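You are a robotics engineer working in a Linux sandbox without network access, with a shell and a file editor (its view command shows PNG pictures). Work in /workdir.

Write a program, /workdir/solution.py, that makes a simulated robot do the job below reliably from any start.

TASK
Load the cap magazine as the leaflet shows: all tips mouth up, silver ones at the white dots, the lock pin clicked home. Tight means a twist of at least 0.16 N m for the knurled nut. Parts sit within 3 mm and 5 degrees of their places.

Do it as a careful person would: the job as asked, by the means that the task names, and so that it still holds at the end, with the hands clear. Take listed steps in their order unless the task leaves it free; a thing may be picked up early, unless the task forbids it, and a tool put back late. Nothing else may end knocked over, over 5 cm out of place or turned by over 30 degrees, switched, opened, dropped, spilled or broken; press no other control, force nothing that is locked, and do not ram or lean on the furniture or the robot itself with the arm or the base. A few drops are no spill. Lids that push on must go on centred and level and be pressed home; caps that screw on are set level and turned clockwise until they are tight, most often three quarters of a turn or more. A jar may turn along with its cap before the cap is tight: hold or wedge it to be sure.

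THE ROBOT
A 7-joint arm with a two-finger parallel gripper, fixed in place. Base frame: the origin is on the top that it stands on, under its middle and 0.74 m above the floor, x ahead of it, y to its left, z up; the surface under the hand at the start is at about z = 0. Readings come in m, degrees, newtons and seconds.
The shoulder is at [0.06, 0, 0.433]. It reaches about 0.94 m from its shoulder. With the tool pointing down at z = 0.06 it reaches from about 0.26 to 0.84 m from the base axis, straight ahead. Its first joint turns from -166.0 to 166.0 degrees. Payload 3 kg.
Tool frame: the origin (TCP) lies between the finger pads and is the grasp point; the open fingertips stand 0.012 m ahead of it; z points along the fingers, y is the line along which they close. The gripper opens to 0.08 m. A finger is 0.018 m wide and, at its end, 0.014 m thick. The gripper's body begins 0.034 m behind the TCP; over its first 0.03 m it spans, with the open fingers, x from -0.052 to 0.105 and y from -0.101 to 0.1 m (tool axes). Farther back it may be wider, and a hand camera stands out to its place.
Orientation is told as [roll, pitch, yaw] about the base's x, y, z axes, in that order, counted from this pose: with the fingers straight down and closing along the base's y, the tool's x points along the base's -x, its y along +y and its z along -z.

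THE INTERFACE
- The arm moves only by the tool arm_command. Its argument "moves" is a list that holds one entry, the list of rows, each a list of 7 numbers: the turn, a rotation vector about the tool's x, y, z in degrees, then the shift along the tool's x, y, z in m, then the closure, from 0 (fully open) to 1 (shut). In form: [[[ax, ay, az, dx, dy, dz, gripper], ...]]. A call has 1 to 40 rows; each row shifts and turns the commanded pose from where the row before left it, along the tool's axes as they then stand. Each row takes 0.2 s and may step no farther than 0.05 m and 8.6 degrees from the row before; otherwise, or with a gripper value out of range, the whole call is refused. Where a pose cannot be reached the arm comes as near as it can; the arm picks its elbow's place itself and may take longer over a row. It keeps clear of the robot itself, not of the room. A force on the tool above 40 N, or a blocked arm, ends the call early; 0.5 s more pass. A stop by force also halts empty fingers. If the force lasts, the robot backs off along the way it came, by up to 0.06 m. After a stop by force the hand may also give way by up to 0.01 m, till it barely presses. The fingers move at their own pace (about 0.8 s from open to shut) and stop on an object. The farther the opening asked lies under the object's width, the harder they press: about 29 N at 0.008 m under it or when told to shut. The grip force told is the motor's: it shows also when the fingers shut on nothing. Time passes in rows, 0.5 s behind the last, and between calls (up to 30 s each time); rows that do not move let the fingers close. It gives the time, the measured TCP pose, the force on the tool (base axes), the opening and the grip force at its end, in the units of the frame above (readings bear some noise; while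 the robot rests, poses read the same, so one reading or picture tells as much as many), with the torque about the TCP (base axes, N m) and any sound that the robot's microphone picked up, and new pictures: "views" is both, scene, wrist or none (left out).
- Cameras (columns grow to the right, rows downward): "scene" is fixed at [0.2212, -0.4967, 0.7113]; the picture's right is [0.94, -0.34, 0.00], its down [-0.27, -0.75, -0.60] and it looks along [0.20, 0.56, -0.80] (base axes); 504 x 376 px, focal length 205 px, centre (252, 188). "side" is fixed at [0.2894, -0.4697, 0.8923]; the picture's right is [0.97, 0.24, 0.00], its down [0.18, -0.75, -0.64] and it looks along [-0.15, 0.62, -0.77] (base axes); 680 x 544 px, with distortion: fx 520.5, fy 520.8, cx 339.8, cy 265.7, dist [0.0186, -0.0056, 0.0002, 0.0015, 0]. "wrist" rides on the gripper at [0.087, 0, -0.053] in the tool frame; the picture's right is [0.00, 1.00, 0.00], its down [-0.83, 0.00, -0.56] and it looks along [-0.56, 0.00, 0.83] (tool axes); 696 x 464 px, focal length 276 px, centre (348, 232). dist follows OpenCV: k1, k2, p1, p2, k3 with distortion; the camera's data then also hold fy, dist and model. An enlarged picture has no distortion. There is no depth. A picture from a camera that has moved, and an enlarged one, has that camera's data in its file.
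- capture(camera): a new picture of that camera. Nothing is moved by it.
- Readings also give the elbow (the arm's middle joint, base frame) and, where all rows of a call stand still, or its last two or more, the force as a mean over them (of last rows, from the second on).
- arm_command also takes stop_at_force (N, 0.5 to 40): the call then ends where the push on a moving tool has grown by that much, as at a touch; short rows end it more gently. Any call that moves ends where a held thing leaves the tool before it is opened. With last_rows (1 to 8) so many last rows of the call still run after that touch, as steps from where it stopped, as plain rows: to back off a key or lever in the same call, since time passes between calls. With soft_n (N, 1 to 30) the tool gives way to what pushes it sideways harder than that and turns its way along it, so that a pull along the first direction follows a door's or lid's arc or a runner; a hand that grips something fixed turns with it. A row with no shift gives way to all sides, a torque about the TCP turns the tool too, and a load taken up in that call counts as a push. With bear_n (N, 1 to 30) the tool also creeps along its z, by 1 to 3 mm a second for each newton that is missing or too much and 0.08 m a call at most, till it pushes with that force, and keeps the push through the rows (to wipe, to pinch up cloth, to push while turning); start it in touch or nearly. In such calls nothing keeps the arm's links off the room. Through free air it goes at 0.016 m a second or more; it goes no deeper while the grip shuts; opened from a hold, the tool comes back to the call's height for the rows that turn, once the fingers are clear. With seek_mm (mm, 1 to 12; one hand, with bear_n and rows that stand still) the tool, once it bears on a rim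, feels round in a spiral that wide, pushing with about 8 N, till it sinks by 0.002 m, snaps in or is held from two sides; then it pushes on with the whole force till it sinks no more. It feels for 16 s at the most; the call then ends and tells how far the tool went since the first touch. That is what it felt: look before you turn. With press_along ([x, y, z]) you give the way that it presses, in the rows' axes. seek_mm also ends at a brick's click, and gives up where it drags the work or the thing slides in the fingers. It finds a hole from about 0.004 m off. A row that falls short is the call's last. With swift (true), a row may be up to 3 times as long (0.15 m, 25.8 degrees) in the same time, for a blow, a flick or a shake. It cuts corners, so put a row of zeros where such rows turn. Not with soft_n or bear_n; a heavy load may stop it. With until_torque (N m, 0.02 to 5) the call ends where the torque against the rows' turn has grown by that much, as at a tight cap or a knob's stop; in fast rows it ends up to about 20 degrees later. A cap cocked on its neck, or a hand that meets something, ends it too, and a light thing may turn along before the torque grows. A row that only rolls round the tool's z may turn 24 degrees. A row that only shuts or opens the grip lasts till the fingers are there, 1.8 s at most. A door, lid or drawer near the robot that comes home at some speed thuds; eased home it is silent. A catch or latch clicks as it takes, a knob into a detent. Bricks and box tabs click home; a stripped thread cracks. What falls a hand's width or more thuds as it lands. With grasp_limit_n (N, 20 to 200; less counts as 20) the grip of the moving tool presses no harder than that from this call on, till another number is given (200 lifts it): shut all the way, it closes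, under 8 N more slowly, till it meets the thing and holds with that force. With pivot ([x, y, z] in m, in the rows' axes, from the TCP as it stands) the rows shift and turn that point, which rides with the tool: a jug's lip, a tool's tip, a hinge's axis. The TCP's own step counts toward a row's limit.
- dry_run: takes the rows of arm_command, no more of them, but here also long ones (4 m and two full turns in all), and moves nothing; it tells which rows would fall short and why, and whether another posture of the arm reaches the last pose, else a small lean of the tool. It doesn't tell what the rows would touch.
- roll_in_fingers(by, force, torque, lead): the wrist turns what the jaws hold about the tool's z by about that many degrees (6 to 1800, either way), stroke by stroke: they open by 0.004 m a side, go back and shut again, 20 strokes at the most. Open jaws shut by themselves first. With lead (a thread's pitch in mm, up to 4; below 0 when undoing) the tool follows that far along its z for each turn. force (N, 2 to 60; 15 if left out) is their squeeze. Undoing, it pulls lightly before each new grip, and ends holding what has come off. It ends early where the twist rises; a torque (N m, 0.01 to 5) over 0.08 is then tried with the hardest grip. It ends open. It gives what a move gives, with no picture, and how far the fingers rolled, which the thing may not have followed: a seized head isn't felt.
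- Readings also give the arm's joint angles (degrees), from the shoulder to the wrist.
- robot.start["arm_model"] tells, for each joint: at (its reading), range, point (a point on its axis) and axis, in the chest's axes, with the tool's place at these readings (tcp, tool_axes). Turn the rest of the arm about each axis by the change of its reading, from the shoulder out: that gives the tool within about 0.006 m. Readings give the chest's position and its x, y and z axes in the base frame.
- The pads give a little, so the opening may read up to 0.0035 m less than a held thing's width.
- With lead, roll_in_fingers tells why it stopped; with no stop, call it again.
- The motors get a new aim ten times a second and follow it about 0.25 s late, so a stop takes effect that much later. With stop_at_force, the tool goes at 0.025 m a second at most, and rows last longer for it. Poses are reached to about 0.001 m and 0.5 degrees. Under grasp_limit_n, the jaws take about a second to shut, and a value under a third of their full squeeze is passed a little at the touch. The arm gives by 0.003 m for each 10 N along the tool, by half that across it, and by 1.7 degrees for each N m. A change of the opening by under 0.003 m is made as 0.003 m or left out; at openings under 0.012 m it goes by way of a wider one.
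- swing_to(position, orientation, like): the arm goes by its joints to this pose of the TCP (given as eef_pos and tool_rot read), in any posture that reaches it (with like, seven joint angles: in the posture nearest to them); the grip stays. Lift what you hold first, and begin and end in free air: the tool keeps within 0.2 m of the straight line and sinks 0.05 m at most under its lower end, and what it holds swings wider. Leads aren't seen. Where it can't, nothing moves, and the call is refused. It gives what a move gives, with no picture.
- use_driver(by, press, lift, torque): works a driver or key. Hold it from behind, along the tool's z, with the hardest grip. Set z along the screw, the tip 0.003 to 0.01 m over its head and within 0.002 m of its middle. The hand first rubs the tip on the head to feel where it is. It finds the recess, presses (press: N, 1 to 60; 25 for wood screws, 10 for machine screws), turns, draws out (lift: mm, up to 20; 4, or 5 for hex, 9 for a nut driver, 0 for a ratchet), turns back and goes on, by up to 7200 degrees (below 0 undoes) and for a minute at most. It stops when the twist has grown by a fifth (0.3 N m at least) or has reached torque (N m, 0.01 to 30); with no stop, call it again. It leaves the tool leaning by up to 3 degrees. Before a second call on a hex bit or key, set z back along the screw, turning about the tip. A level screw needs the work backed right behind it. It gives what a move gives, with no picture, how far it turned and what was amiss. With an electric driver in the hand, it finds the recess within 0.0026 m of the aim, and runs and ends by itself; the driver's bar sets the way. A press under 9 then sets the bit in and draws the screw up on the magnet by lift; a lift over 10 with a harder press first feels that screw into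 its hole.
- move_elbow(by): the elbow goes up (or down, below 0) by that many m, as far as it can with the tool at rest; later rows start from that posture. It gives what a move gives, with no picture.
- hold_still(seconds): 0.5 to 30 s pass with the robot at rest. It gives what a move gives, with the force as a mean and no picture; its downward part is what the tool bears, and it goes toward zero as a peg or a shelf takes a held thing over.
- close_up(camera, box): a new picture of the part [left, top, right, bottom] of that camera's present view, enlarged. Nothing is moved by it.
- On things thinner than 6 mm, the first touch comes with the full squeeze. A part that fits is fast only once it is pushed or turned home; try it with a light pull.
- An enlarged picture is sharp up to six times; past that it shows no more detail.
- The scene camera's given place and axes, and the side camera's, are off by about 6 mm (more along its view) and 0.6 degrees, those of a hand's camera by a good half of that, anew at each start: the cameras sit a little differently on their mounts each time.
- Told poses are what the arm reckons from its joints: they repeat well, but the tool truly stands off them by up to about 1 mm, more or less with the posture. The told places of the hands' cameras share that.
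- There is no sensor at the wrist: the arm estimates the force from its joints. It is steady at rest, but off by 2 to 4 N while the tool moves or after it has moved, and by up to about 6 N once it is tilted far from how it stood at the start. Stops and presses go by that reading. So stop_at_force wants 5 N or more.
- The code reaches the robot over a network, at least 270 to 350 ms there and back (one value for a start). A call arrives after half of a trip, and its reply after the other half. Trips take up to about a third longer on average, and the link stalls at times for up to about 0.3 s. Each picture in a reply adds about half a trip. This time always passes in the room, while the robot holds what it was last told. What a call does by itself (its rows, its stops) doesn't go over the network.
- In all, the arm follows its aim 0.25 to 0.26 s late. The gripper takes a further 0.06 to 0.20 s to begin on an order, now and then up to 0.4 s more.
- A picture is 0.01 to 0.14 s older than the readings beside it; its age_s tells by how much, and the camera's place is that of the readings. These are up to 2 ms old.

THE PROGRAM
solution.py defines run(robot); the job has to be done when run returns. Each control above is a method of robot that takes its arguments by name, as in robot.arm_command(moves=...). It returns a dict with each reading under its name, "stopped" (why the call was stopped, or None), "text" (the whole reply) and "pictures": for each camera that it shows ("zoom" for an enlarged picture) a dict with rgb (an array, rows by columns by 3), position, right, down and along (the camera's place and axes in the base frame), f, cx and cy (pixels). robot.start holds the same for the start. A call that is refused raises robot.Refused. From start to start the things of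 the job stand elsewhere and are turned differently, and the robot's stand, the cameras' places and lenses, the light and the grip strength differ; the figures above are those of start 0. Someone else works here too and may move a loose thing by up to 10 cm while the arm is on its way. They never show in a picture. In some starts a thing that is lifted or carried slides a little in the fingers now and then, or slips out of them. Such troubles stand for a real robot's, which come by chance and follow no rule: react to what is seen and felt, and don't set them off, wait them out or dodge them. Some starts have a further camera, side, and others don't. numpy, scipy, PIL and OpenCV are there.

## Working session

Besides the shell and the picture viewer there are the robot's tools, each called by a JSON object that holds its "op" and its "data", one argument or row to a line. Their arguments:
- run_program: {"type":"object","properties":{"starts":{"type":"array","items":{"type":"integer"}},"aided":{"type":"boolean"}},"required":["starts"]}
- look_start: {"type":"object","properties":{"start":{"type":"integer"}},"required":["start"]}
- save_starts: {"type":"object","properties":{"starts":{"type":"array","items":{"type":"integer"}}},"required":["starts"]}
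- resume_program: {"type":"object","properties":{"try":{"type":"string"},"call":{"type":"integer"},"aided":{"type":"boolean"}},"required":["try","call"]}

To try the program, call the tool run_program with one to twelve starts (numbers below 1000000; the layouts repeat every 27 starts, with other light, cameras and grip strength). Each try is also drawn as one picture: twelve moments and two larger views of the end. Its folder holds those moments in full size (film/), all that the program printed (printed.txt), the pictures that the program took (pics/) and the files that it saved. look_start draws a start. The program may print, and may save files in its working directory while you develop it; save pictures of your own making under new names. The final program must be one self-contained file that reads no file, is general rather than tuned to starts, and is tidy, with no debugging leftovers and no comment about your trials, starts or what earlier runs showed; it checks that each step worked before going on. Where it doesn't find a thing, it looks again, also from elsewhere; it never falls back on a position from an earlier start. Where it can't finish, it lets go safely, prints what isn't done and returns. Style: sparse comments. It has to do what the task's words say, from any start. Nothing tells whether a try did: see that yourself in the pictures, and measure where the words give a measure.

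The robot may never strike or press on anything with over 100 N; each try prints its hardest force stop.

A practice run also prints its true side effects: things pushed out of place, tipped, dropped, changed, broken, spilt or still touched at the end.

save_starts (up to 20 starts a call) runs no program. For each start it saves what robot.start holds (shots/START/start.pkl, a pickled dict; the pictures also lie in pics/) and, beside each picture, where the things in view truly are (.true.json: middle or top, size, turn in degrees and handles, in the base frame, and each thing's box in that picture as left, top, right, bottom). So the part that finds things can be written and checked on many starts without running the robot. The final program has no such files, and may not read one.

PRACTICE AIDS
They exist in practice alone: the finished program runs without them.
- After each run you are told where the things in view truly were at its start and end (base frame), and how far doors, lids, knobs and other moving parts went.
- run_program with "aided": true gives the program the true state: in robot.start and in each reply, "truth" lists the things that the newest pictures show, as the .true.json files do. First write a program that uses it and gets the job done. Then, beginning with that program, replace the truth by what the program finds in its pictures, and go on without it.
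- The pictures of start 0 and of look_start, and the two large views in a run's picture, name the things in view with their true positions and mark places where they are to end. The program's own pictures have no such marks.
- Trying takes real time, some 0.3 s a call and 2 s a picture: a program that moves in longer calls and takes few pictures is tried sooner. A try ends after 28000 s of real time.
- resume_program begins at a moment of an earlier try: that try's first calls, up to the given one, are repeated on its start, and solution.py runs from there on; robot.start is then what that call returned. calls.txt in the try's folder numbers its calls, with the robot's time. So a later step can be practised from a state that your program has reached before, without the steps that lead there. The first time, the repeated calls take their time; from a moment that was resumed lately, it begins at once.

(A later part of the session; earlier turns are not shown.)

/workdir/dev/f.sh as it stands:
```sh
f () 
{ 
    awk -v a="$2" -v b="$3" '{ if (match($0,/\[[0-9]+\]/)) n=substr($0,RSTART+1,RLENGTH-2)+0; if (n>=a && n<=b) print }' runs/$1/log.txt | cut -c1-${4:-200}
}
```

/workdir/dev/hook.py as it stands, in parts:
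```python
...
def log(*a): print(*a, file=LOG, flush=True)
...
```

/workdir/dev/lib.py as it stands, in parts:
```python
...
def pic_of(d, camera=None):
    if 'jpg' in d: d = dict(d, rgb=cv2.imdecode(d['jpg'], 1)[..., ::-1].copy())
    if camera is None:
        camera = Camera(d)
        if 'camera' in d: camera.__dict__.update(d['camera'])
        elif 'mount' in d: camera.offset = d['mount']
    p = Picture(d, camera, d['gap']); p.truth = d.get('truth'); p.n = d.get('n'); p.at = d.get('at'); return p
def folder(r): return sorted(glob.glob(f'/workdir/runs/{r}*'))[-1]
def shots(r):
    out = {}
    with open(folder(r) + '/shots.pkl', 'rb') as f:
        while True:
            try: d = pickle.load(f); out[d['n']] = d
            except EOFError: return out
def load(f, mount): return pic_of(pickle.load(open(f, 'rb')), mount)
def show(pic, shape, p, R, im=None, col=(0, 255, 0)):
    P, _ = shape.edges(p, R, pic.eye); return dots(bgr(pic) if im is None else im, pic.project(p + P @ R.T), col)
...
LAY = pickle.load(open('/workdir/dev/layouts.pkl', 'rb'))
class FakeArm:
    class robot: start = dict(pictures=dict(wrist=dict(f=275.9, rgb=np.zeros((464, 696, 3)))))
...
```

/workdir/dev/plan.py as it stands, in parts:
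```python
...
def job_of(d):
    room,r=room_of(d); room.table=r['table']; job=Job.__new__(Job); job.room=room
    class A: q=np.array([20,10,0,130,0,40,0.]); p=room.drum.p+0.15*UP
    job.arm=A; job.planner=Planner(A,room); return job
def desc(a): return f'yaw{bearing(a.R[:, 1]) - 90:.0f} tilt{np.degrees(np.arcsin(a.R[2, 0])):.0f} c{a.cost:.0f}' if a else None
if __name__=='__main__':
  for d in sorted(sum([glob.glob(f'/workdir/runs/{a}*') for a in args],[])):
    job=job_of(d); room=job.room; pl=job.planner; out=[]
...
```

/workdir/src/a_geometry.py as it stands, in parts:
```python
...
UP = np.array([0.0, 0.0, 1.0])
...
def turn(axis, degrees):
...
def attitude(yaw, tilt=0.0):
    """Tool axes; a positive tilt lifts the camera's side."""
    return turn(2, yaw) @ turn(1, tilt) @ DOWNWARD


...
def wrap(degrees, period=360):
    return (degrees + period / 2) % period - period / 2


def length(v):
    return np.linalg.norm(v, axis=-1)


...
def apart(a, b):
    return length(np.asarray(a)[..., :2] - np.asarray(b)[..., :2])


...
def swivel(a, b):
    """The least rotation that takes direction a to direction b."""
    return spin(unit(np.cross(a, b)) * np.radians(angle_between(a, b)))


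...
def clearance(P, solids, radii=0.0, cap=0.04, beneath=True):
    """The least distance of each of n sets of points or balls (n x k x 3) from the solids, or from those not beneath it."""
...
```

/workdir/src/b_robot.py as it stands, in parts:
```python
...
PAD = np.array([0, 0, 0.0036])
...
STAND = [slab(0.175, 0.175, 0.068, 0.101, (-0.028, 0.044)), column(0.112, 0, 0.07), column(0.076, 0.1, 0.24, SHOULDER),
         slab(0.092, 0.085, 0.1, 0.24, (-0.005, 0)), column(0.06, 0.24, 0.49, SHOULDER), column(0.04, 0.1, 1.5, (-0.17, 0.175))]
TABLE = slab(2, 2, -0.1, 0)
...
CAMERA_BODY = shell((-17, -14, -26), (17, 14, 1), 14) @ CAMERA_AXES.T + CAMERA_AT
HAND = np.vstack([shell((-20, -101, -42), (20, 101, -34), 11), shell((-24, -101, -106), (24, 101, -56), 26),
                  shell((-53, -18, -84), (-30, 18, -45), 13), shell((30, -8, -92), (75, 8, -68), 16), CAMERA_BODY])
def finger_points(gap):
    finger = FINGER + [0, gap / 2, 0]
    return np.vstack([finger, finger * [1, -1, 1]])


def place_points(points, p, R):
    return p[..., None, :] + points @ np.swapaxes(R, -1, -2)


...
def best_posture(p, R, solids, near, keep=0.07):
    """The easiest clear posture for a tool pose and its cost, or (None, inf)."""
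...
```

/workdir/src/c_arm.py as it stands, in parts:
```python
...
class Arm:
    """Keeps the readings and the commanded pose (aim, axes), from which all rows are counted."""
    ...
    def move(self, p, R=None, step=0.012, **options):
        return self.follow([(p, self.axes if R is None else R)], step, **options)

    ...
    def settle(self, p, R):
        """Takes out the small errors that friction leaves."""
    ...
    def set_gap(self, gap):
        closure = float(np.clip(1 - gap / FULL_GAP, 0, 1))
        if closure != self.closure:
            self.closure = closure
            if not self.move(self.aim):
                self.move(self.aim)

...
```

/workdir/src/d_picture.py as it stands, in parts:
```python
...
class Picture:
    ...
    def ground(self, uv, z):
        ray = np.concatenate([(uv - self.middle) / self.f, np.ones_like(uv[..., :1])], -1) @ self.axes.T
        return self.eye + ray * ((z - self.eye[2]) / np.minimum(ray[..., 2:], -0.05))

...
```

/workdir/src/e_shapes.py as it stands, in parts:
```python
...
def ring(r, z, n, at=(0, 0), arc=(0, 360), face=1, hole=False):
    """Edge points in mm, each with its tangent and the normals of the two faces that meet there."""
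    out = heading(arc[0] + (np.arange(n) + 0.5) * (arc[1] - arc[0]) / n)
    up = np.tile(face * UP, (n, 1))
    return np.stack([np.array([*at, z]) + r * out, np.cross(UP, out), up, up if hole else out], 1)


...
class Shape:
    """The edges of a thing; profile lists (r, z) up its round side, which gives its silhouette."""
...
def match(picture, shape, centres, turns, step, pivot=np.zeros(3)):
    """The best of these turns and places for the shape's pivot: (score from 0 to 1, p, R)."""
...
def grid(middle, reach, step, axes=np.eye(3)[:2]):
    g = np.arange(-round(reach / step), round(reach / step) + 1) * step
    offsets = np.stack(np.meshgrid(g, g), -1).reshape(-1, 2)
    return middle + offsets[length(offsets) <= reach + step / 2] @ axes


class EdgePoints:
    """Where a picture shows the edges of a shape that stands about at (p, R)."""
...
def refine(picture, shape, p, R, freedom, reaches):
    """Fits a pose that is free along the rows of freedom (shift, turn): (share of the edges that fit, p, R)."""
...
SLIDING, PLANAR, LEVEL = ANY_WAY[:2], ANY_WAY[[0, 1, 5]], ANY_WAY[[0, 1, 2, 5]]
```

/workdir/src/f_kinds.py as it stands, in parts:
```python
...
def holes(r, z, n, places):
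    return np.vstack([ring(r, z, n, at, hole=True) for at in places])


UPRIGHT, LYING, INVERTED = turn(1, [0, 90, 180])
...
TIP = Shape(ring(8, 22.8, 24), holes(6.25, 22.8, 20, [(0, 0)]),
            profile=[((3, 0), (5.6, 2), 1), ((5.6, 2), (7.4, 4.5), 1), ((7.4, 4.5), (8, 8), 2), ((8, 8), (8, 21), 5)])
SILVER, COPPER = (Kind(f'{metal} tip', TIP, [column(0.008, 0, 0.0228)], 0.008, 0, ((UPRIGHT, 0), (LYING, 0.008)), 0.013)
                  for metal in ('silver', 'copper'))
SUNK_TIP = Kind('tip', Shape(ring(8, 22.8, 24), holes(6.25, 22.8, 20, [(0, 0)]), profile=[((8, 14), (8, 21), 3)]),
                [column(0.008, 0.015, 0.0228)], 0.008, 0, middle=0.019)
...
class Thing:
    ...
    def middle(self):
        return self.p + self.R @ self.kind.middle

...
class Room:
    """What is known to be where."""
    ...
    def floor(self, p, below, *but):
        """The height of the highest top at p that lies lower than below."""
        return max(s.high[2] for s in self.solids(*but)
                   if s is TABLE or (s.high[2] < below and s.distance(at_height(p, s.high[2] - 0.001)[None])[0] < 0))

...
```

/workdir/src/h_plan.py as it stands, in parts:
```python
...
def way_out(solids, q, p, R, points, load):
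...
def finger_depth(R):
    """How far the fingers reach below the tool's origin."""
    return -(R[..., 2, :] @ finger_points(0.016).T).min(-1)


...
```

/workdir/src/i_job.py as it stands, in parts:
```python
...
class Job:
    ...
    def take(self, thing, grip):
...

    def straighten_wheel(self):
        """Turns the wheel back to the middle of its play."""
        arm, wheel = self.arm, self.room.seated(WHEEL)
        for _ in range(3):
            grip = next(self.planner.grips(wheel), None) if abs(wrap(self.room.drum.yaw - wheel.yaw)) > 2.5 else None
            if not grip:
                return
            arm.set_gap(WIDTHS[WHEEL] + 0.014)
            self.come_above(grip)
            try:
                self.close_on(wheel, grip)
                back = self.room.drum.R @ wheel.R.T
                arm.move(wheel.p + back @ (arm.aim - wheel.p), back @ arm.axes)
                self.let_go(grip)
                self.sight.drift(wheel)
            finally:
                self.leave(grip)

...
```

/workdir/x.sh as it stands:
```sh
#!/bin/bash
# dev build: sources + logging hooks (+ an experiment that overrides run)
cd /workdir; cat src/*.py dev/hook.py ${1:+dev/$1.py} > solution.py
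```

View /workdir/tmp/o.png

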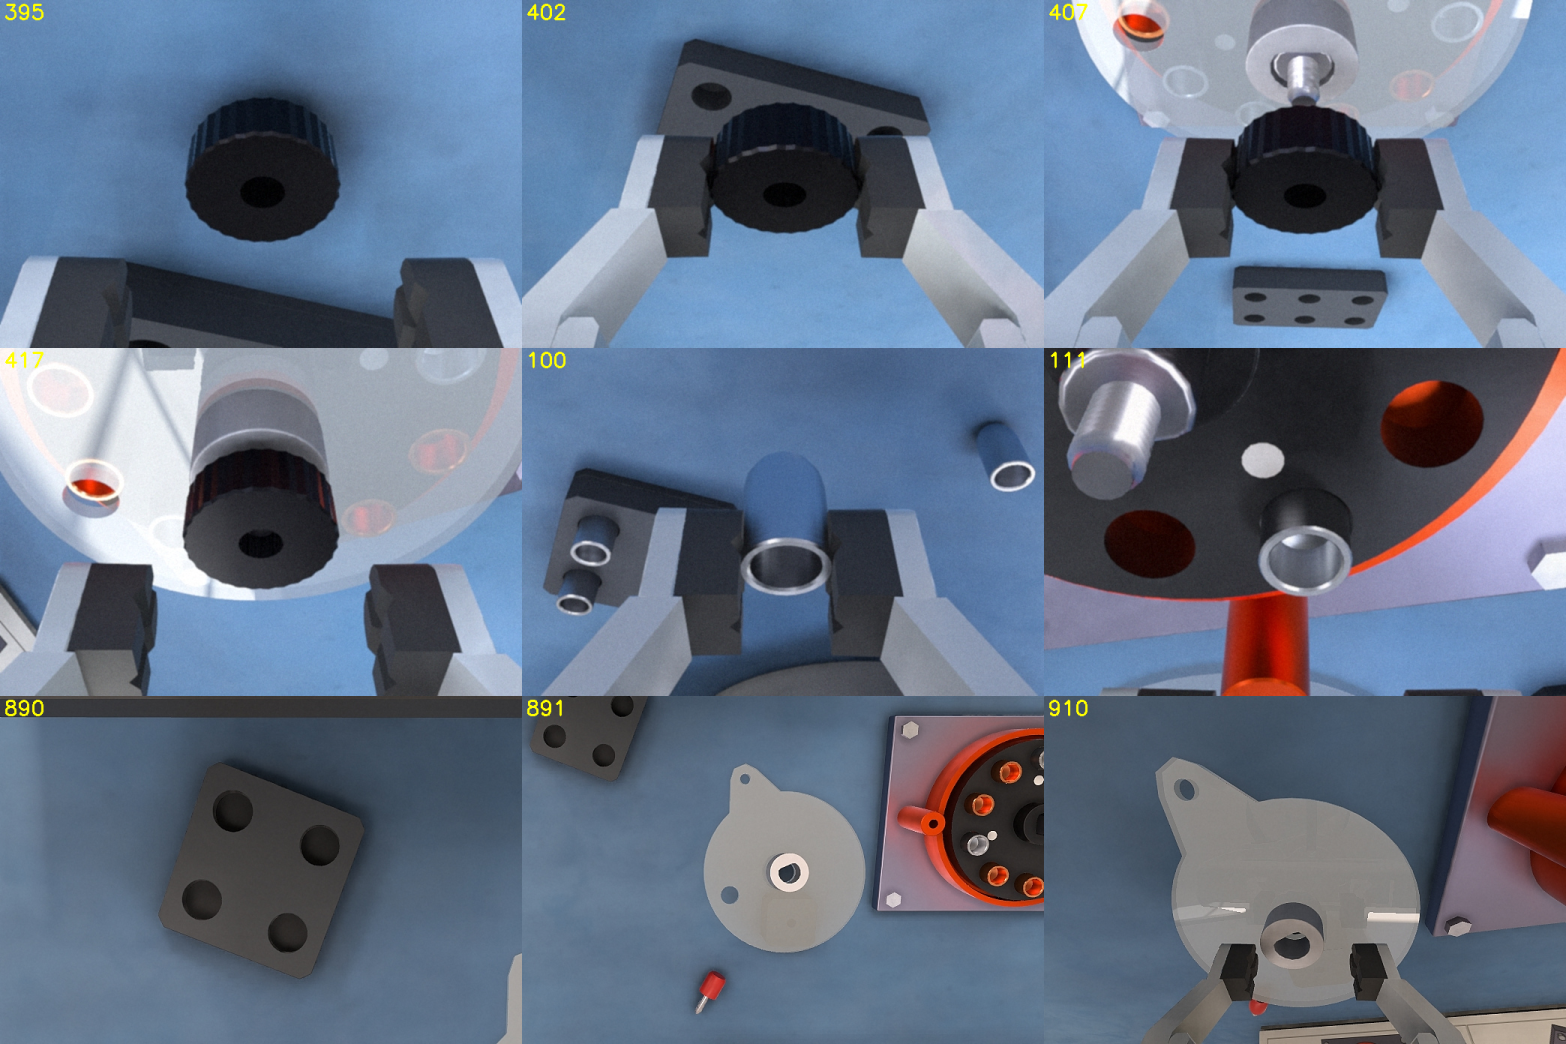

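```bash
cd /workdir
python3 - <<'E'
exec(open('/workdir/dev/lib.py').read())
for k in range(27):
    near=[(t['name'][:6],t['centre']) for t in LAY[k] if 'leaflet' not in t['name'] and t['centre'][0]<0.215 and -0.2<t['centre'][1]<0.29]
    if near: print(k,near)
E
```

```text
0 [('silver', [0.158, -0.121, 0.012]), ('silver', [0.113, -0.149, 0.012])]
1 [('silver', [0.16, -0.073, 0.012]), ('silver', [0.208, -0.028, 0.016])]
2 [('silver', [0.159, -0.07, 0.012])]
4 [('silver', [0.204, -0.041, 0.012])]
5 [('silver', [0.174, -0.01, 0.012])]
6 [('silver', [0.162, -0.079, 0.016]), ('silver', [0.16, -0.039, 0.016]), ('silver', [0.2, -0.036, 0.016])]
8 [('silver', [0.159, -0.105, 0.012])]
9 [('silver', [0.19, -0.006, 0.016])]
10 [('silver', [0.179, -0.082, 0.016])]
11 [('silver', [0.179, 0.06, 0.012])]
12 [('silver', [0.18, -0.022, 0.012])]
13 [('silver', [0.101, -0.141, 0.012])]
15 [('silver', [0.187, -0.024, 0.016])]
16 [('silver', [0.183, -0.085, 0.012]), ('silver', [0.167, -0.011, 0.012])]
17 [('silver', [0.194, -0.059, 0.016])]
18 [('silver', [0.19, -0.075, 0.016])]
20 [('silver', [0.157, -0.072, 0.016])]
21 [('silver', [0.206, 0.077, 0.012])]
22 [('silver', [0.21, -0.084, 0.016])]
23 [('copper', [0.21, 0.102, 0.012]), ('copper', [0.151, 0.247, 0.012])]
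24 [('drum c', [0.212, 0.211, 0.009])]
25 [('drum c', [0.171, -0.164, 0.009])]
26 [('silver', [0.177, -0.105, 0.012])]
```

```bash
cd /workdir && cat > tmp/near.py <<'E'
exec(open('/workdir/dev/lib.py').read())
room=Room(); solids=room.furniture
near=np.array([20,10,0,130,0,40,0.])
def probe(x,y,z0,level=0.0235,rolls=(0,)):
    out=[]
    for roll in rolls:
      for yaw in range(0,360,5):
        for tilt in range(-42,64,3):
            R=attitude(yaw,tilt)@turn(0,roll)
            lv=level+0.0001*abs(tilt)*0.5
            p=np.array([x,y,z0+lv])-R@PAD
            h=min(clearance(place_points(HAND,p+dz*UP,R)[None],STAND)[0] for dz in (0,))
            up=clearance(place_points(HAND,p+0.013*UP,R)[None],STAND)[0]
            t=clearance(place_points(HAND,p,R)[None],[TABLE])[0]
            cam=clearance(place_points(CAMERA_BODY,p,R)[None],STAND)[0]
            f=clearance(place_points(finger_points(0.03),p,R)[None],STAND)[0]
            if min(h,t,f)<0.0005: continue
            q,c=best_posture(p,R,solids,near)
            if q is None: continue
            out.append((min(h,t,f,cam-0.009),yaw,tilt,roll,h,up,t,cam,c,q))
    out.sort(key=lambda o:-o[0])
    print((x,y,z0),len(out))
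    seen=[]
    for o in out:
        if any(abs(wrap(o[1]-s[0]))<30 and abs(o[2]-s[1])<15 and o[3]==s[2] for s in seen): continue
        seen.append(o[1:4]); print('   yaw%d tilt%d roll%d'%o[1:4],'stand %.1f up %.1f table %.1f cam %.1f'%tuple(np.array(o[4:8])*1000),'c%.0f'%o[8],o[9].round())
        if len(seen)>=4: break
for a in ((0.159,-0.07,0),(0.16,-0.039,0.004),(0.167,-0.011,0),(0.157,-0.072,0.004),(0.15,0.0,0),(0.155,0.1,0)): probe(*a)
E
python3 tmp/near.py
```

```text
(0.159, -0.07, 0) 99
   yaw345 tilt54 roll0 stand 12.1 up 12.1 table 11.9 cam 21.8 c14 [-14.  43.  -7. 156.  -1.  36.  -5.]
   yaw15 tilt57 roll0 stand 5.8 up 5.8 table 8.4 cam 22.4 c15 [  6.  45. -11. 156. -16.  35.  -2.]
   yaw305 tilt63 roll0 stand 2.5 up -7.7 table 1.5 cam 21.3 c16 [-47.  46.   1. 149.  10.  48.  -2.]
   yaw180 tilt-39 roll0 stand 1.4 up 8.6 table 1.4 cam 40.0 c34 [ -56.   42.   15.  160.  -72.   37. -143.]
(0.16, -0.039, 0.004) 45
   yaw0 tilt60 roll0 stand 18.3 up 18.3 table 8.9 cam 18.3 c13 [  1.  44.  -7. 154.  -1.  42.  -5.]
   yaw180 tilt-39 roll0 stand 2.4 up 11.3 table 5.4 cam 40.0 c40 [ -11.   38.   -6.  166.  -28.   15. -167.]
(0.167, -0.011, 0) 75
   yaw0 tilt57 roll0 stand 18.2 up 18.2 table 8.4 cam 18.2 c13 [  1.  44.  -2. 155.   1.  39.  -2.]
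   yaw180 tilt-36 roll0 stand 5.7 up 7.8 table 6.9 cam 40.0 c41 [  -6.   39.   -3.  168.  -21.    9. -167.]
   yaw30 tilt63 roll0 stand 2.8 up -6.5 table 1.5 cam 21.3 c14 [ 25.  47.  -7. 152.  -9.  44.  -2.]
   yaw330 tilt63 roll0 stand 2.8 up -6.5 table 1.5 cam 23.5 c14 [-18.  46.  -0. 151.  15.  46.  -5.]
(0.157, -0.072, 0.004) 74
   yaw0 tilt57 roll0 stand 22.9 up 22.9 table 12.4 cam 22.9 c14 [  1.  44. -11. 155.  -3.  38.  -8.]
   yaw330 tilt63 roll0 stand 3.9 up 3.9 table 5.5 cam 25.3 c14 [-29.  45.  -2. 149.   0.  49.  -2.]
   yaw10 tilt42 roll0 stand 2.6 up 2.6 table 30.3 cam 6.4 c29 [-40.  40.   9. 160. -67.  35.  31.]
(0.15, 0.0, 0) 19
   yaw0 tilt63 roll0 stand 12.6 up 12.6 table 1.5 cam 12.6 c13 [ -1.  47.   1. 153.  -1.  44.   1.]
(0.155, 0.1, 0) 78
   yaw0 tilt51 roll0 stand 23.4 up 24.6 table 15.4 cam 23.4 c16 [ 26.  41.   3. 156.  36.  35. -11.]
   yaw0 tilt36 roll0 stand 13.7 up 13.9 table 33.5 cam 17.3 c27 [ 46.  38.  -2. 160.  71.  27. -32.]
```

```bash
cd /workdir && cat > tmp/near2.py <<'E'
import sys; args=sys.argv[1:]; sys.argv=sys.argv[:1]
exec(open('/workdir/dev/plan.py').read().replace("__name__=='__main__'","0"))
for d,xy in (('031_start2',(0.159,-0.07)),('031_start6',(0.16,-0.039))):
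    job=job_of('/workdir/runs/'+d); room=job.room
    t=min(room.loose,key=lambda t:apart(t.p,xy)); print(d,t.kind.name,t.p,[(u.kind.name,u.p[:2].round(3)) for u in room.loose if apart(u.p,xy)<0.2])
    room.loose=[u for u in room.loose if u is t or u.kind is not SILVER]
    solids=room.solids(t)
    for yaw in (-20,-10,0,10):
      for tilt in (47,51,55,58,61):
        R=attitude(yaw,tilt); p=t.p+0.0235*UP-R@PAD; floor=room.floor(t.middle,t.middle[2]+0.004,t); p[2]=max(p[2],floor+0.0015+finger_depth(R))
        hs=np.linspace(0,0.03,4)
        fr=[clearance(place_points(finger_points(0.03),p+h*UP,R)[None],solids,beneath=False)[0] for h in hs]
        hr=[clearance(place_points(HAND,p+h*UP,R)[None],solids)[0] for h in hs]
        cam=clearance(place_points(CAMERA_BODY,p,R)[None],STAND)[0]
        q,c=best_posture(p,R,solids,job.arm.q)
        w=way_out(solids,q,p+0.03*UP,R,np.vstack([finger_points(0.03),HAND]),t.solids[0].corners+0.03*UP) if q is not None else None
        print(yaw,tilt,(np.array(fr)*1000).round(),(np.array(hr)*1000).round(),round(cam*1000),round(c) if q is not None else None,w and w[0],w and w[1] is not None)
E
python3 tmp/near2.py
```

```text
031_start2 silver tip [ 0.1595 -0.07    0.    ] [('square block', array([ 0.206, -0.047])), ('silver tip', array([ 0.321, -0.046])), ('silver tip', array([ 0.16, -0.07])), ('silver tip', array([ 0.251, -0.144]))]
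-20 47 [-2.  9.  6.  3.] [3. 6. 6. 6.] 11 20 [0.06  0.    0.035] True
-20 51 [-2. 11.  8.  4.] [-2.  8.  8.  8.] 18 15 [0.06  0.    0.035] True
-20 55 [-1. 12.  9.  4.] [-7.  3. 11. 11.] 20 14 [0.06  0.    0.035] True
-20 58 [-1. 13. 10.  5.] [-4. -1.  9. 11.] 21 14 [0.06  0.    0.035] True
-20 61 [-0. 15. 10.  6.] [-4. -4.  6. 12.] 25 14 [0.06  0.    0.035] True
-10 47 [ 2. 15. 12.  7.] [3. 8. 8. 8.] 8 21 [0.06  0.    0.035] True
-10 51 [ 2. 15. 12.  7.] [-2.  8. 16. 16.] 16 16 [0.06  0.    0.035] True
-10 55 [ 2. 16. 12.  6.] [-7.  3. 13. 20.] 20 14 [0.06  0.    0.035] True
-10 58 [ 2. 17. 12.  6.] [-4. -1.  9. 19.] 24 14 [0.06  0.    0.035] True
-10 61 [ 1. 17. 12.  6.] [-4. -4.  6. 16.] 25 14 [0.06  0.    0.035] True
0 47 [ 3. 19. 13.  7.] [ 3. 10. 10. 10.] 10 21 [0.06  0.    0.035] True
0 51 [ 2. 20. 14.  8.] [-2.  8. 15. 15.] 15 17 [0.06  0.    0.035] True
0 55 [ 3. 21. 14.  8.] [-7.  3. 13. 21.] 21 14 [0.06  0.    0.035] True
0 58 [ 3. 22. 15.  9.] [-4. -1.  9. 19.] 25 14 [0.06  0.    0.035] True
0 61 [ 3. 22. 16.  9.] [-4. -4.  6. 16.] 25 14 [0.06  0.    0.035] True
10 47 [ 3. 15. 12.  7.] [3. 9. 9. 9.] 12 22 [0.06  0.    0.035] True
10 51 [ 2. 15. 12.  7.] [-2.  8. 11. 11.] 16 18 [0.06  0.    0.035] True
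10 55 [ 2. 16. 12.  6.] [-7.  3. 13. 14.] 20 15 [0.06  0.    0.035] True
10 58 [ 2. 17. 12.  6.] [-4. -1.  9. 16.] 24 14 [0.06  0.    0.035] True
10 61 [ 2. 17. 12.  6.] [-7. -4.  6. 16.] 25 14 [0.06  0.    0.035] True
031_start6 silver tip [ 0.1599 -0.0393  0.004 ] [('cover', array([0.248, 0.108])), ('square block', array([ 0.181, -0.058])), ('silver tip', array([ 0.162, -0.079])), ('silver tip', array([ 0.16 , -0.039])), ('silver tip', array([ 0.2  , -0.037]))]
-20 47 [15.  9.  7.  3.] [-0. -2. -2. -2.] 0 22 [0.06  0.    0.035] True
-20 51 [16. 11.  8.  3.] [ 1. -1. -1. -1.] 7 18 [0.06  0.    0.035] True
-20 55 [17. 12.  8.  2.] [0. 0. 0. 0.] 14 14 [0.06  0.    0.035] True
-20 58 [18. 12.  8.  2.] [-1.  2.  2.  2.] 20 13 [0.06  0.    0.035] True
-20 61 [18. 13.  8.  2.] [-2. -0.  4.  4.] 25 14 [0.06  0.    0.035] True
-10 47 [17. 13.  8.  3.] [-3. -3. -3. -3.] -3 23 [0.06  0.    0.035] True
-10 51 [19. 14.  9.  3.] [4. 4. 4. 4.] 4 18 [0.06  0.    0.035] True
-10 55 [20. 15. 10.  4.] [ 6.  7. 11. 11.] 11 14 [0.06  0.    0.035] True
-10 58 [21. 16. 10.  4.] [ 3.  6. 13. 16.] 17 13 [0.06  0.    0.035] True
-10 61 [23. 17. 11.  5.] [-0.  5. 10. 18.] 23 13 [0.06  0.    0.035] True
0 47 [21. 18. 13.  8.] [-4. -4. -4. -4.] -4 23 [0.06  0.    0.035] True
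0 51 [21. 18. 13.  7.] [3. 3. 3. 3.] 3 19 [0.06  0.    0.035] True
0 55 [22. 18. 12.  7.] [ 6. 10. 10. 10.] 10 15 [0.06  0.    0.035] True
0 58 [23. 18. 12.  6.] [ 5. 11. 13. 15.] 15 13 [0.06  0.    0.035] True
0 61 [23. 18. 12.  5.] [ 4. 10. 10. 20.] 20 13 [0.06  0.    0.035] True
10 47 [17. 13.  8.  3.] [-4. -4. -4. -4.] -4 24 [0.06  0.    0.035] True
10 51 [19. 14.  9.  3.] [2. 2. 2. 2.] 2 20 [0.06  0.    0.035] True
10 55 [20. 15. 10.  4.] [6. 8. 8. 8.] 8 16 [0.06  0.    0.035] True
10 58 [21. 16. 10.  4.] [ 5. 10. 13. 13.] 13 14 [0.06  0.    0.035] True
10 61 [23. 17. 11.  5.] [ 4.  9. 10. 18.] 18 14 [0.06  0.    0.035] True
```

```bash
cd /workdir && . dev/f.sh; f 031_start24 523 556 210 | grep -v '^drift\|wheel up'; cat > dev/end.py <<'E'
# last known true state of the job's parts: python3 dev/end.py RUNPREFIX
exec(open('/workdir/dev/lib.py').read())
for d in sorted(sum([glob.glob(f'/workdir/runs/{a}*') for a in sys.argv[1:]],[]),key=lambda d:(d.split('_')[0],int(d.split('start')[1]))):
    S=shots(d.split('/')[-1]) if 0 else None
    T=None; tilts={}
    with open(d+'/shots.pkl','rb') as f:
        while True:
            try: s=pickle.load(f)
            except EOFError: break
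            for t in s['truth'] or []:
                if 'tip' in t['name'] and 'block' not in t['name'] and 0.035<t['centre'][2]<0.042: tilts[(round(t['centre'][0]/.012),round(t['centre'][1]/.012))]=t['tilt']
    print(d.split('/')[-1],sorted(tilts.values())[::-1][:6])
E
python3 dev/end.py 030 031
```

```text
  fit[526] copper tip lying q0.95 [92.3, 382.3, 8.0] yaw-64.8 tint [-0.07  1.51 -0.02] | copper tip d1.9 yaw-155.0 tilt90 z-0.003
  hold[533] copper tip moved [0.6, -0.6, 0.6] turned [-0.   3.5  0. ] now [2.1, -0.6, 12.1] q0.76/0.86 gap 14.6
  come[533] to [251.6, 359.6, 55.1] yaw-30 tilt-52 cost80 way [0.0, 0.0, 35.0] q [  81.   29.   -2.  136.  -61.   57. -197.]
  -> [0.0, 0.0, 0.0] q0.44
  hold[542] copper tip moved [0.1, 0.1, 1.2] turned [ 0.  -0.5  0. ] now [2.2, -0.5, 13.3] q0.93/0.93 gap 14.6
sink[549] t832.0 real573 [250.9, 359.9, 54.7]   0.003
  -> True
let_go[551] t835.7 real576 
seated[553] t839.0 real577 copper tip[258.5, 355.0, 26.0]
  fit[554] tip up q0.47 [253.6, 359.7, 26.0] yaw0.0 tint [-0.53  1.28 -0.05] | copper tip d7.2 yaw-75.0 tilt11 z0.025
  -> NOT SEEN
  TROUBLE in install[555]: the copper tip is not seen in its place
030_start5 [0, 0]
030_start15 [0, 0, 0, 0, 0, 0]
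030_start23 [6, 1, 0, 0, 0, 0]
030_start24 [0, 0, 0, 0, 0, 0]
031_start0 [0, 0, 0, 0, 0, 0]
031_start1 [0, 0, 0, 0, 0, 0]
031_start2 [0, 0, 0]
031_start5 [0, 0, 0, 0, 0, 0]
031_start6 [0, 0, 0]
031_start9 [0, 0, 0, 0, 0, 0]
031_start11 [0, 0, 0, 0, 0, 0]
031_start24 [11, 0, 0, 0, 0, 0]
```

```bash
cd /workdir && cat > tmp/tilt.py <<'E'
exec(open('/workdir/dev/lib.py').read())
import re
for r in ('030_start23','030_start15','031_start24','031_start1','031_start5','031_start9','031_start11'):
    L=open(folder(r)+'/log.txt').read().split('\n')
    i=[k for k,l in enumerate(L) if l.startswith('straighten_wheel')]
    if not i: continue
    i=i[0]; j=max(k for k in range(i) if L[k].startswith('inspect'))
    G=[];S=[];T=[]
    for k in range(j,i):
        if L[k].startswith('seated') and 'tip' in L[k]:
            G.append(eval(L[k][L[k].rindex('['):])); S.append(eval(re.search(r'\[[-\d., ]+\] yaw',L[k+1])[0][:-4])); T.append(int(re.search(r'tilt(\d+)',L[k+1])[1]))
    G=np.array(G)[:,:2]@[1,1j]; S=np.array(S)[:,:2]@[1,1j]
    A=np.stack([np.ones(len(G)),G-G.mean()],1); w=np.ones(len(G))
    for _ in range(8):
        x=np.linalg.lstsq(A*w[:,None],S*w,rcond=None)[0]; e=abs(A@x-S); w=1/(1+(e/0.3)**2)**.5
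    print(r,[f'{a:.2f}'+(f'(t{t})' if t else '') for a,t in zip(e,T)],'scale %.3f'%abs(x[1]))
E
python3 tmp/tilt.py
```

```text
030_start23 ['0.38', '0.17', '0.30', '2.36', '2.37', '2.04', '1.80', '2.04', '2.68', '2.61', '0.30', '0.14', '0.40', '0.27', '1.06', '0.28', '2.57(t1)'] scale 1.001Traceback (most recent call last):
  File "/workdir/tmp/tilt.py", line 7, in <module>
    i=i[0]; j=max(k for k in range(i) if L[k].startswith('inspect'))
              ~~~^^^^^^^^^^^^^^^^^^^^^^^^^^^^^^^^^^^^^^^^^^^^^^^^^^^
ValueError: max() iterable argument is empty
```

```bash
cd /workdir && sed -i "s/'030_start23','030_start15',//" tmp/tilt.py && python3 tmp/tilt.py; grep -n 'tilt6' runs/030_start23/log.txt | head -3 | cut -c1-200; grep -n -B14 -m1 'tilt6' runs/030_start23/log.txt | grep 'hold\|come\|sink' | cut -c1-200
```

```text
031_start24 ['0.60', '0.19', '0.09', '0.16', '0.22', '0.23', '0.35', '0.10', '0.57', '2.37(t11)'] scale 1.001
031_start1 ['0.11', '0.19', '0.05', '0.25', '0.50', '0.32', '0.12', '0.14', '0.30', '0.11'] scale 1.003
031_start5 ['0.16', '0.11', '0.04', '0.30', '0.17', '0.13', '0.02', '0.18', '0.19', '0.19'] scale 1.000
031_start9 ['0.27', '0.51', '0.36', '0.60', '0.17', '0.20', '0.23', '0.11', '0.99', '1.08'] scale 0.999
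031_start11 ['0.11', '0.19', '0.05', '0.25', '0.50', '0.32', '0.12', '0.14', '0.30', '0.11'] scale 1.003
```

```bash
cd /workdir && cat > tmp/tilt2.py <<'E'
exec(open('/workdir/dev/lib.py').read())
import re
ims=[]
for r,sel in (('031_start9',(3,8,9)),('031_start24',(0,8,9))):
    L=open(folder(r)+'/log.txt').read().split('\n'); S=shots(r)
    i=[k for k,l in enumerate(L) if l.startswith('straighten_wheel')][0]; j=max(k for k in range(i) if L[k].startswith('inspect'))
    rows=[(int(re.search(r'fit\[(\d+)',L[k+1])[1]),np.array(eval(re.search(r'\[[-\d., ]+\] yaw',L[k+1])[0][:-4]))/1000) for k in range(j,i) if L[k].startswith('seated') and 'tip' in L[k]]
    for s in sel:
        n,p=rows[s]; pic=pic_of(S[n]); im=show(pic,SUNK_TIP.shape,p,UPRIGHT); ims.append(im[60:404,176:520])
cv2.imwrite('/workdir/tmp/o.png',np.vstack([np.hstack(ims[:3]),np.hstack(ims[3:])]))
E
python3 tmp/tilt2.py
```

```text
(no output)
```

View /workdir/tmp/o.png

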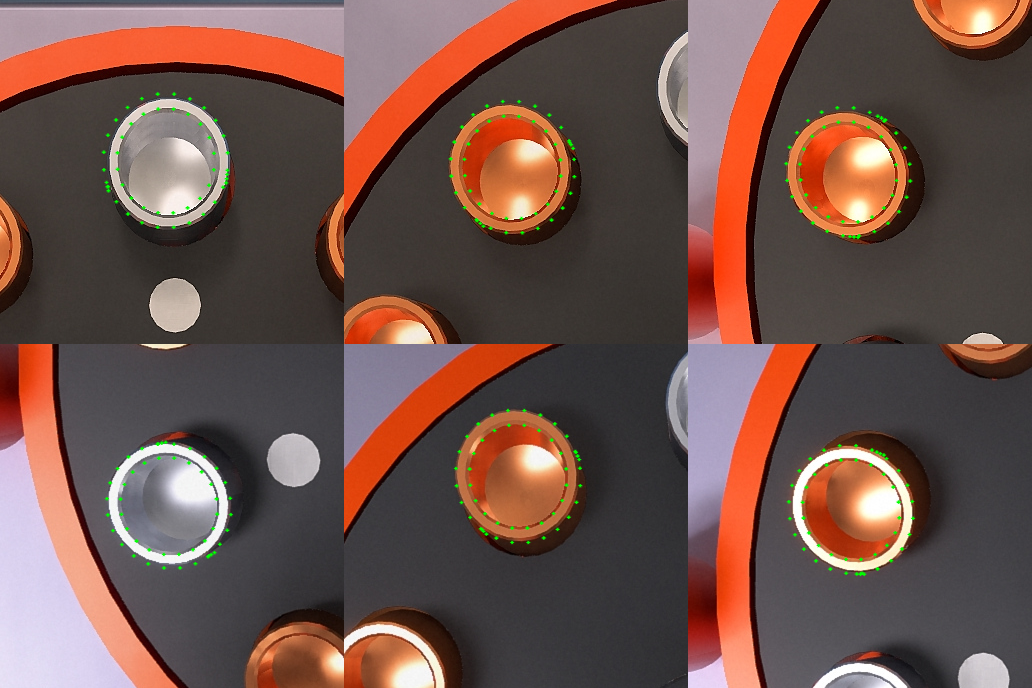

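```bash
cd /workdir && cat > tmp/tipdim.py <<'E'
exec(open('/workdir/dev/lib.py').read())
import re
print([ {k:v for k,v in t.items() if k in('name','size','foot_top_z')} for t in LAY[0] if t['name'] in('copper tip','knurled nut','lock pin')][-3:])
for r in ('031_start9','031_start24','031_start11'):
    L=open(folder(r)+'/log.txt').read().split('\n'); S=shots(r)
    i=[k for k,l in enumerate(L) if l.startswith('straighten_wheel')][0]; j=max(k for k in range(i) if L[k].startswith('inspect'))
    rows=[(int(re.search(r'fit\[(\d+)',L[k+1])[1]),np.array(eval(re.search(r'\[[-\d., ]+\] yaw',L[k+1])[0][:-4]))/1000) for k in range(j,i) if L[k].startswith('seated') and 'tip' in L[k]]
    out=[]
    for n,p in rows[:6]:
        pic=pic_of(S[n]); best=(0,)
        for ro in np.arange(7.1,8.1,0.05):
          for ri in np.arange(5.9,6.6,0.05):
            sh=Shape(ring(ro,22.8,36),holes(ri,22.8,36,[(0,0)]))
            s=match(pic,sh,grid(p,0.001,0.0001),[UPRIGHT],0.0002)[0] if 0 else None
        sh=Shape(ring(7.5,22.8,36),holes(6.25,22.8,36,[(0,0)]))
        _,p,R=match(pic,sh,grid(p,0.0015,0.0002),[UPRIGHT],0.0004)
        _,p,R=refine(pic,sh,p,R,SLIDING,(0.0006,0.0005))
        e=EdgePoints(pic,sh,p,R,0.0006); g=pic.ground(e.uv,0.0488); rr=apart(g,p)*1000; outer=length(e.points[:,:2])>0.007
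        out.append((round(np.median(rr[outer]),2),round(np.median(rr[~outer]),2)))
    print(r,np.array(out).T.tolist())
# standing tips seen from the side at hover
ims=[]
for r in ('031_start9','031_start24'):
    L=open(folder(r)+'/log.txt').read().split('\n'); S=shots(r)
    for k,l in enumerate(L):
        if l.startswith('  fit') and ' tip ' in l[:26] and L[k+1].startswith('  hold') and len(ims)<(3 if r[-1]=='9' else 6) and ('lying' in l or r[-1]=='9') and '4.0]' not in l:
            n=int(re.search(r'fit\[(\d+)',l)[1]); p=np.array(eval(re.search(r'\[[-\d., ]+\] yaw',l)[0][:-4]))/1000; yaw=float(re.search(r'\] yaw([-\d.]+)',l)[1])
            pic=pic_of(S[n]); ims.append(show(pic,TIP,p,turn(2,yaw)@(LYING if 'lying' in l else UPRIGHT))[40:424,156:540])
while len(ims)<6: ims.append(0*ims[0])
cv2.imwrite('/workdir/tmp/o.png',np.vstack([np.hstack(ims[:3]),np.hstack(ims[3:6])]))
E
python3 tmp/tipdim.py
```

```text
[{'name': 'copper tip', 'size': [0.016, 0.016, 0.023], 'foot_top_z': [0.0, 0.023]}, {'name': 'knurled nut', 'size': [0.031, 0.029, 0.016], 'foot_top_z': [0.0, 0.016]}, {'name': 'lock pin', 'size': [0.016, 0.016, 0.039], 'foot_top_z': [-0.004, 0.019]}]
031_start9 [[7.61, 7.76, 7.77, 7.61, 7.72, 7.76], [6.47, 6.16, 6.14, 6.48, 6.14, 6.14]]
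031_start24 [[7.69, 7.86, 7.84, 7.83, 7.78, 7.9], [6.38, 6.17, 6.19, 6.37, 6.16, 6.16]]
031_start11 [[7.68, 7.87, 7.81, 7.65, 7.9, 7.86], [6.38, 6.24, 6.28, 6.35, 6.14, 6.12]]
```

View /workdir/tmp/o.png

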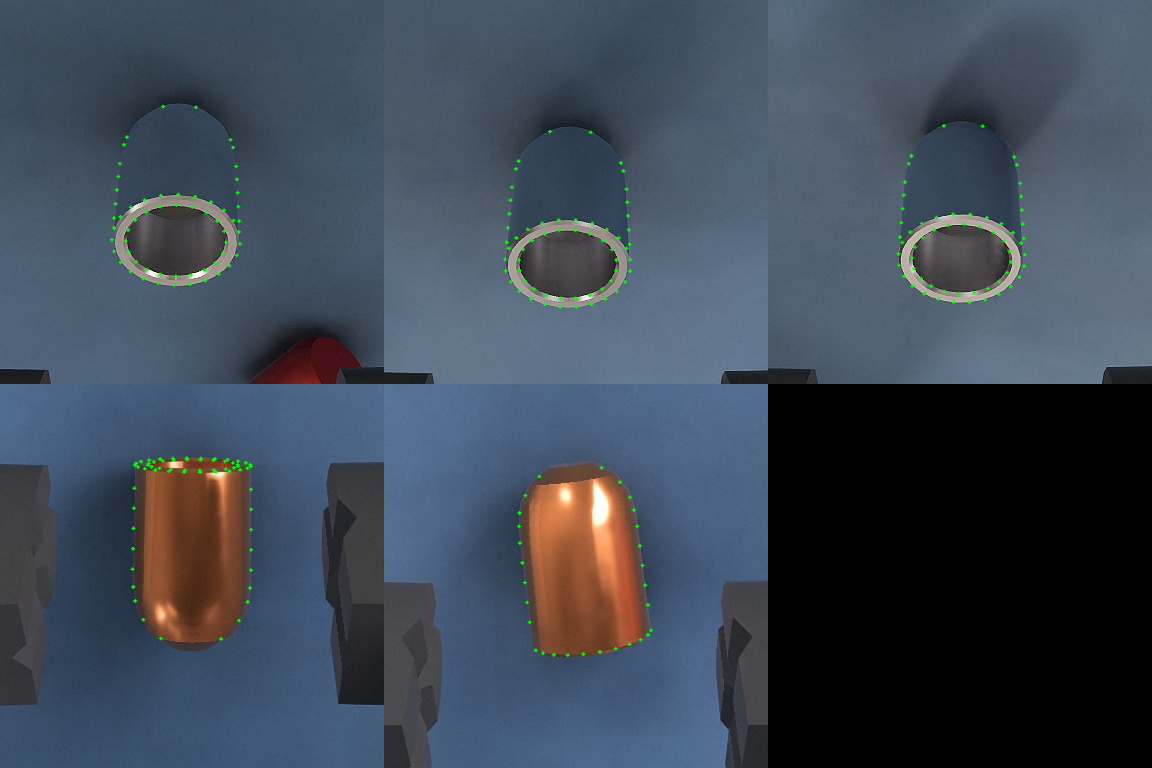

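```bash
cd /workdir && cat > dev/e12.py <<'E'
def run(robot):
    arm = Arm(robot)
    def tq(r): return r['wrist_torque'], r['wrist_force'], r['tool_rot'], r['finger_gap'], r['grasp_force'], r['stopped'], [l for l in r['text'].split('\n') if 'heard' in l]
    def stroke(pace, rows):
        arm.set_gap(0.044)
        arm.settle(np.array([0.5483, 0.159, 0.0885]), turn(2, 25 * (arm.q[6] > -100)) @ swivel(arm.R[:, 2], -UP) @ arm.R)
        arm.set_gap(0)
        print('q7', arm.q[6], 'before', tq(robot.hold_still(seconds=0.5)))
        r = robot.arm_command(moves=[[[0, 0, pace, 0, 0, 0, 1]] * rows], until_torque=0.25); arm.take(r); arm.aim, arm.axes = arm.p, arm.R
        print('  after', r['time_s'], tq(r))
    print('start', arm.q)
    stroke(0.5, 40)
    for k in range(4):
        arm.set_gap(0.044); arm.settle(np.array([0.5483, 0.159, 0.0885]), swivel(arm.R[:, 2], -UP) @ arm.R)
        arm.roll(600, 0.35); print('roll', arm.p, arm.q[6], arm.stopped, arm.t)
        if arm.stopped: break
    stroke(0.5, 40); stroke(1.0, 20)
    arm.set_gap(0.044); arm.move(arm.aim + 0.04 * UP)
E
./x.sh e12; sed -n 654,660p runs/031_start11/calls.txt
```

```text
654 966.0 s hold_still
655 967.0 s arm_command
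656 1031.5 s roll_in_fingers
657 1095.5 s roll_in_fingers
658 1133.2 s roll_in_fingers
659 1134.4 s arm_command
660 1135.6 s arm_command
```

{"op": "resume_program", "data": {
  "try": "031_start11",
  "call": 656
}}

```text
start 11: the program ran to its end; ended at 1196 s after 48 calls; force stops 0; side effects: none; picture: runs/032_start11/film.png
truly, at the start (base frame, m): pocket wheel middle [0.853, 0.266, 0.013], turned -139.0 degrees; copper tip middle [0.775, 0.444, 0.012], turned 35.0 degrees; copper tip middle [0.583, 0.513, 0.012], turned 67.0 degrees; copper tip middle [0.679, 0.353, 0.016], turned -129.0 degrees; copper tip middle [0.704, 0.384, 0.016], turned -129.0 degrees; copper tip middle [0.71, 0.328, 0.016], turned -129.0 degrees; copper tip middle [0.735, 0.359, 0.016], turned -129.0 degrees; silver tip middle [0.179, 0.06, 0.012], turned 94.0 degrees; silver tip middle [0.31, -0.06, 0.016], turned -135.0 degrees; silver tip middle [0.369, -0.147, 0.012], turned 37.0 degrees; silver tip middle [0.338, -0.088, 0.016], turned -135.0 degrees; drum cover middle [0.36, 0.067, 0.009], turned 154.0 degrees; knurled nut middle [0.454, 0.235, 0.008], turned -126.0 degrees; lock pin middle [0.427, -0.052, 0.008], turned 8.0 degrees; pin block middle [0.488, -0.021, 0.011], turned -135.0 degrees; leaflet middle [0.701, -0.071, 0.133], turned -135.0 degrees
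truly, at the end (base frame, m): pocket wheel middle [0.548, 0.159, 0.039], turned -135.0 degrees; copper tip middle [0.502, 0.166, 0.038], turned 44.0 degrees; copper tip middle [0.614, 0.534, 0.008], turned 124.0 degrees; copper tip middle [0.555, 0.113, 0.038], turned 0.0 degrees; copper tip middle [0.569, 0.201, 0.038], turned 147.0 degrees; copper tip middle [0.581, 0.126, 0.038], turned 99.0 degrees; copper tip middle [0.54, 0.205, 0.038], turned -79.0 degrees; silver tip middle [0.515, 0.192, 0.038], turned -116.0 degrees; silver tip middle [0.59, 0.181, 0.038], turned -75.0 degrees; silver tip middle [0.527, 0.117, 0.038], turned 86.0 degrees; silver tip middle [0.594, 0.152, 0.038], turned -75.0 degrees; drum cover middle [0.538, 0.15, 0.06], turned -135.0 degrees; knurled nut middle [0.548, 0.159, 0.077], turned 162.0 degrees; lock pin middle [0.427, -0.052, 0.008], turned 8.0 degrees; pin block middle [0.488, -0.021, 0.011], turned -135.0 degrees; leaflet middle [0.701, -0.071, 0.133], turned -135.0 degrees
start [ 45.3  37.7 -21.9 128.2  39.7  20.8 115.9]
q7 92.6 before ([-0.09, -0.15, 0.22], [-3.8, 2.1, 0.6], [-0.4, -0.1, -101.1], 0.0294, 35.6, None, [])
  after 1050.4 ([-0.23, -0.16, -0.01], [-0.8, 1.8, -1.4], [-0.4, -0.2, -120.8], 0.029, 36.1, None, [])
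roll [0.5478 0.1589 0.0865] 14.4 None 1110.9
roll [0.5488 0.1587 0.087 ] 31.1 the twist at the wrist rose to the torque asked for 1169.0
q7 13.1 before ([0.06, -0.26, 0.06], [-0.9, 2.0, -1.1], [0.0, 0.0, 3.0], 0.0297, 36.4, None, [])
  after 1183.1 ([0.05, -0.22, 0.03], [-0.6, 1.1, -1.4], [0.0, 0.1, 2.7], 0.0297, 35.5, 'stopped in row 3: the torque grew by the amount asked; the commanded pose is now the measured one', [])
q7 -5.1 before ([-0.09, -0.41, 0.14], [-2.7, 1.2, -0.9], [-0.2, 0.1, 27.8], 0.0294, 35.9, None, [])
  after 1193.5 ([-0.16, -0.32, -0.09], [-2.2, 0.4, -0.4], [0.0, 0.1, 18.2], 0.0287, 36.5, 'stopped in row 12: the torque grew by the amount asked; the commanded pose is now the measured one', [])
```

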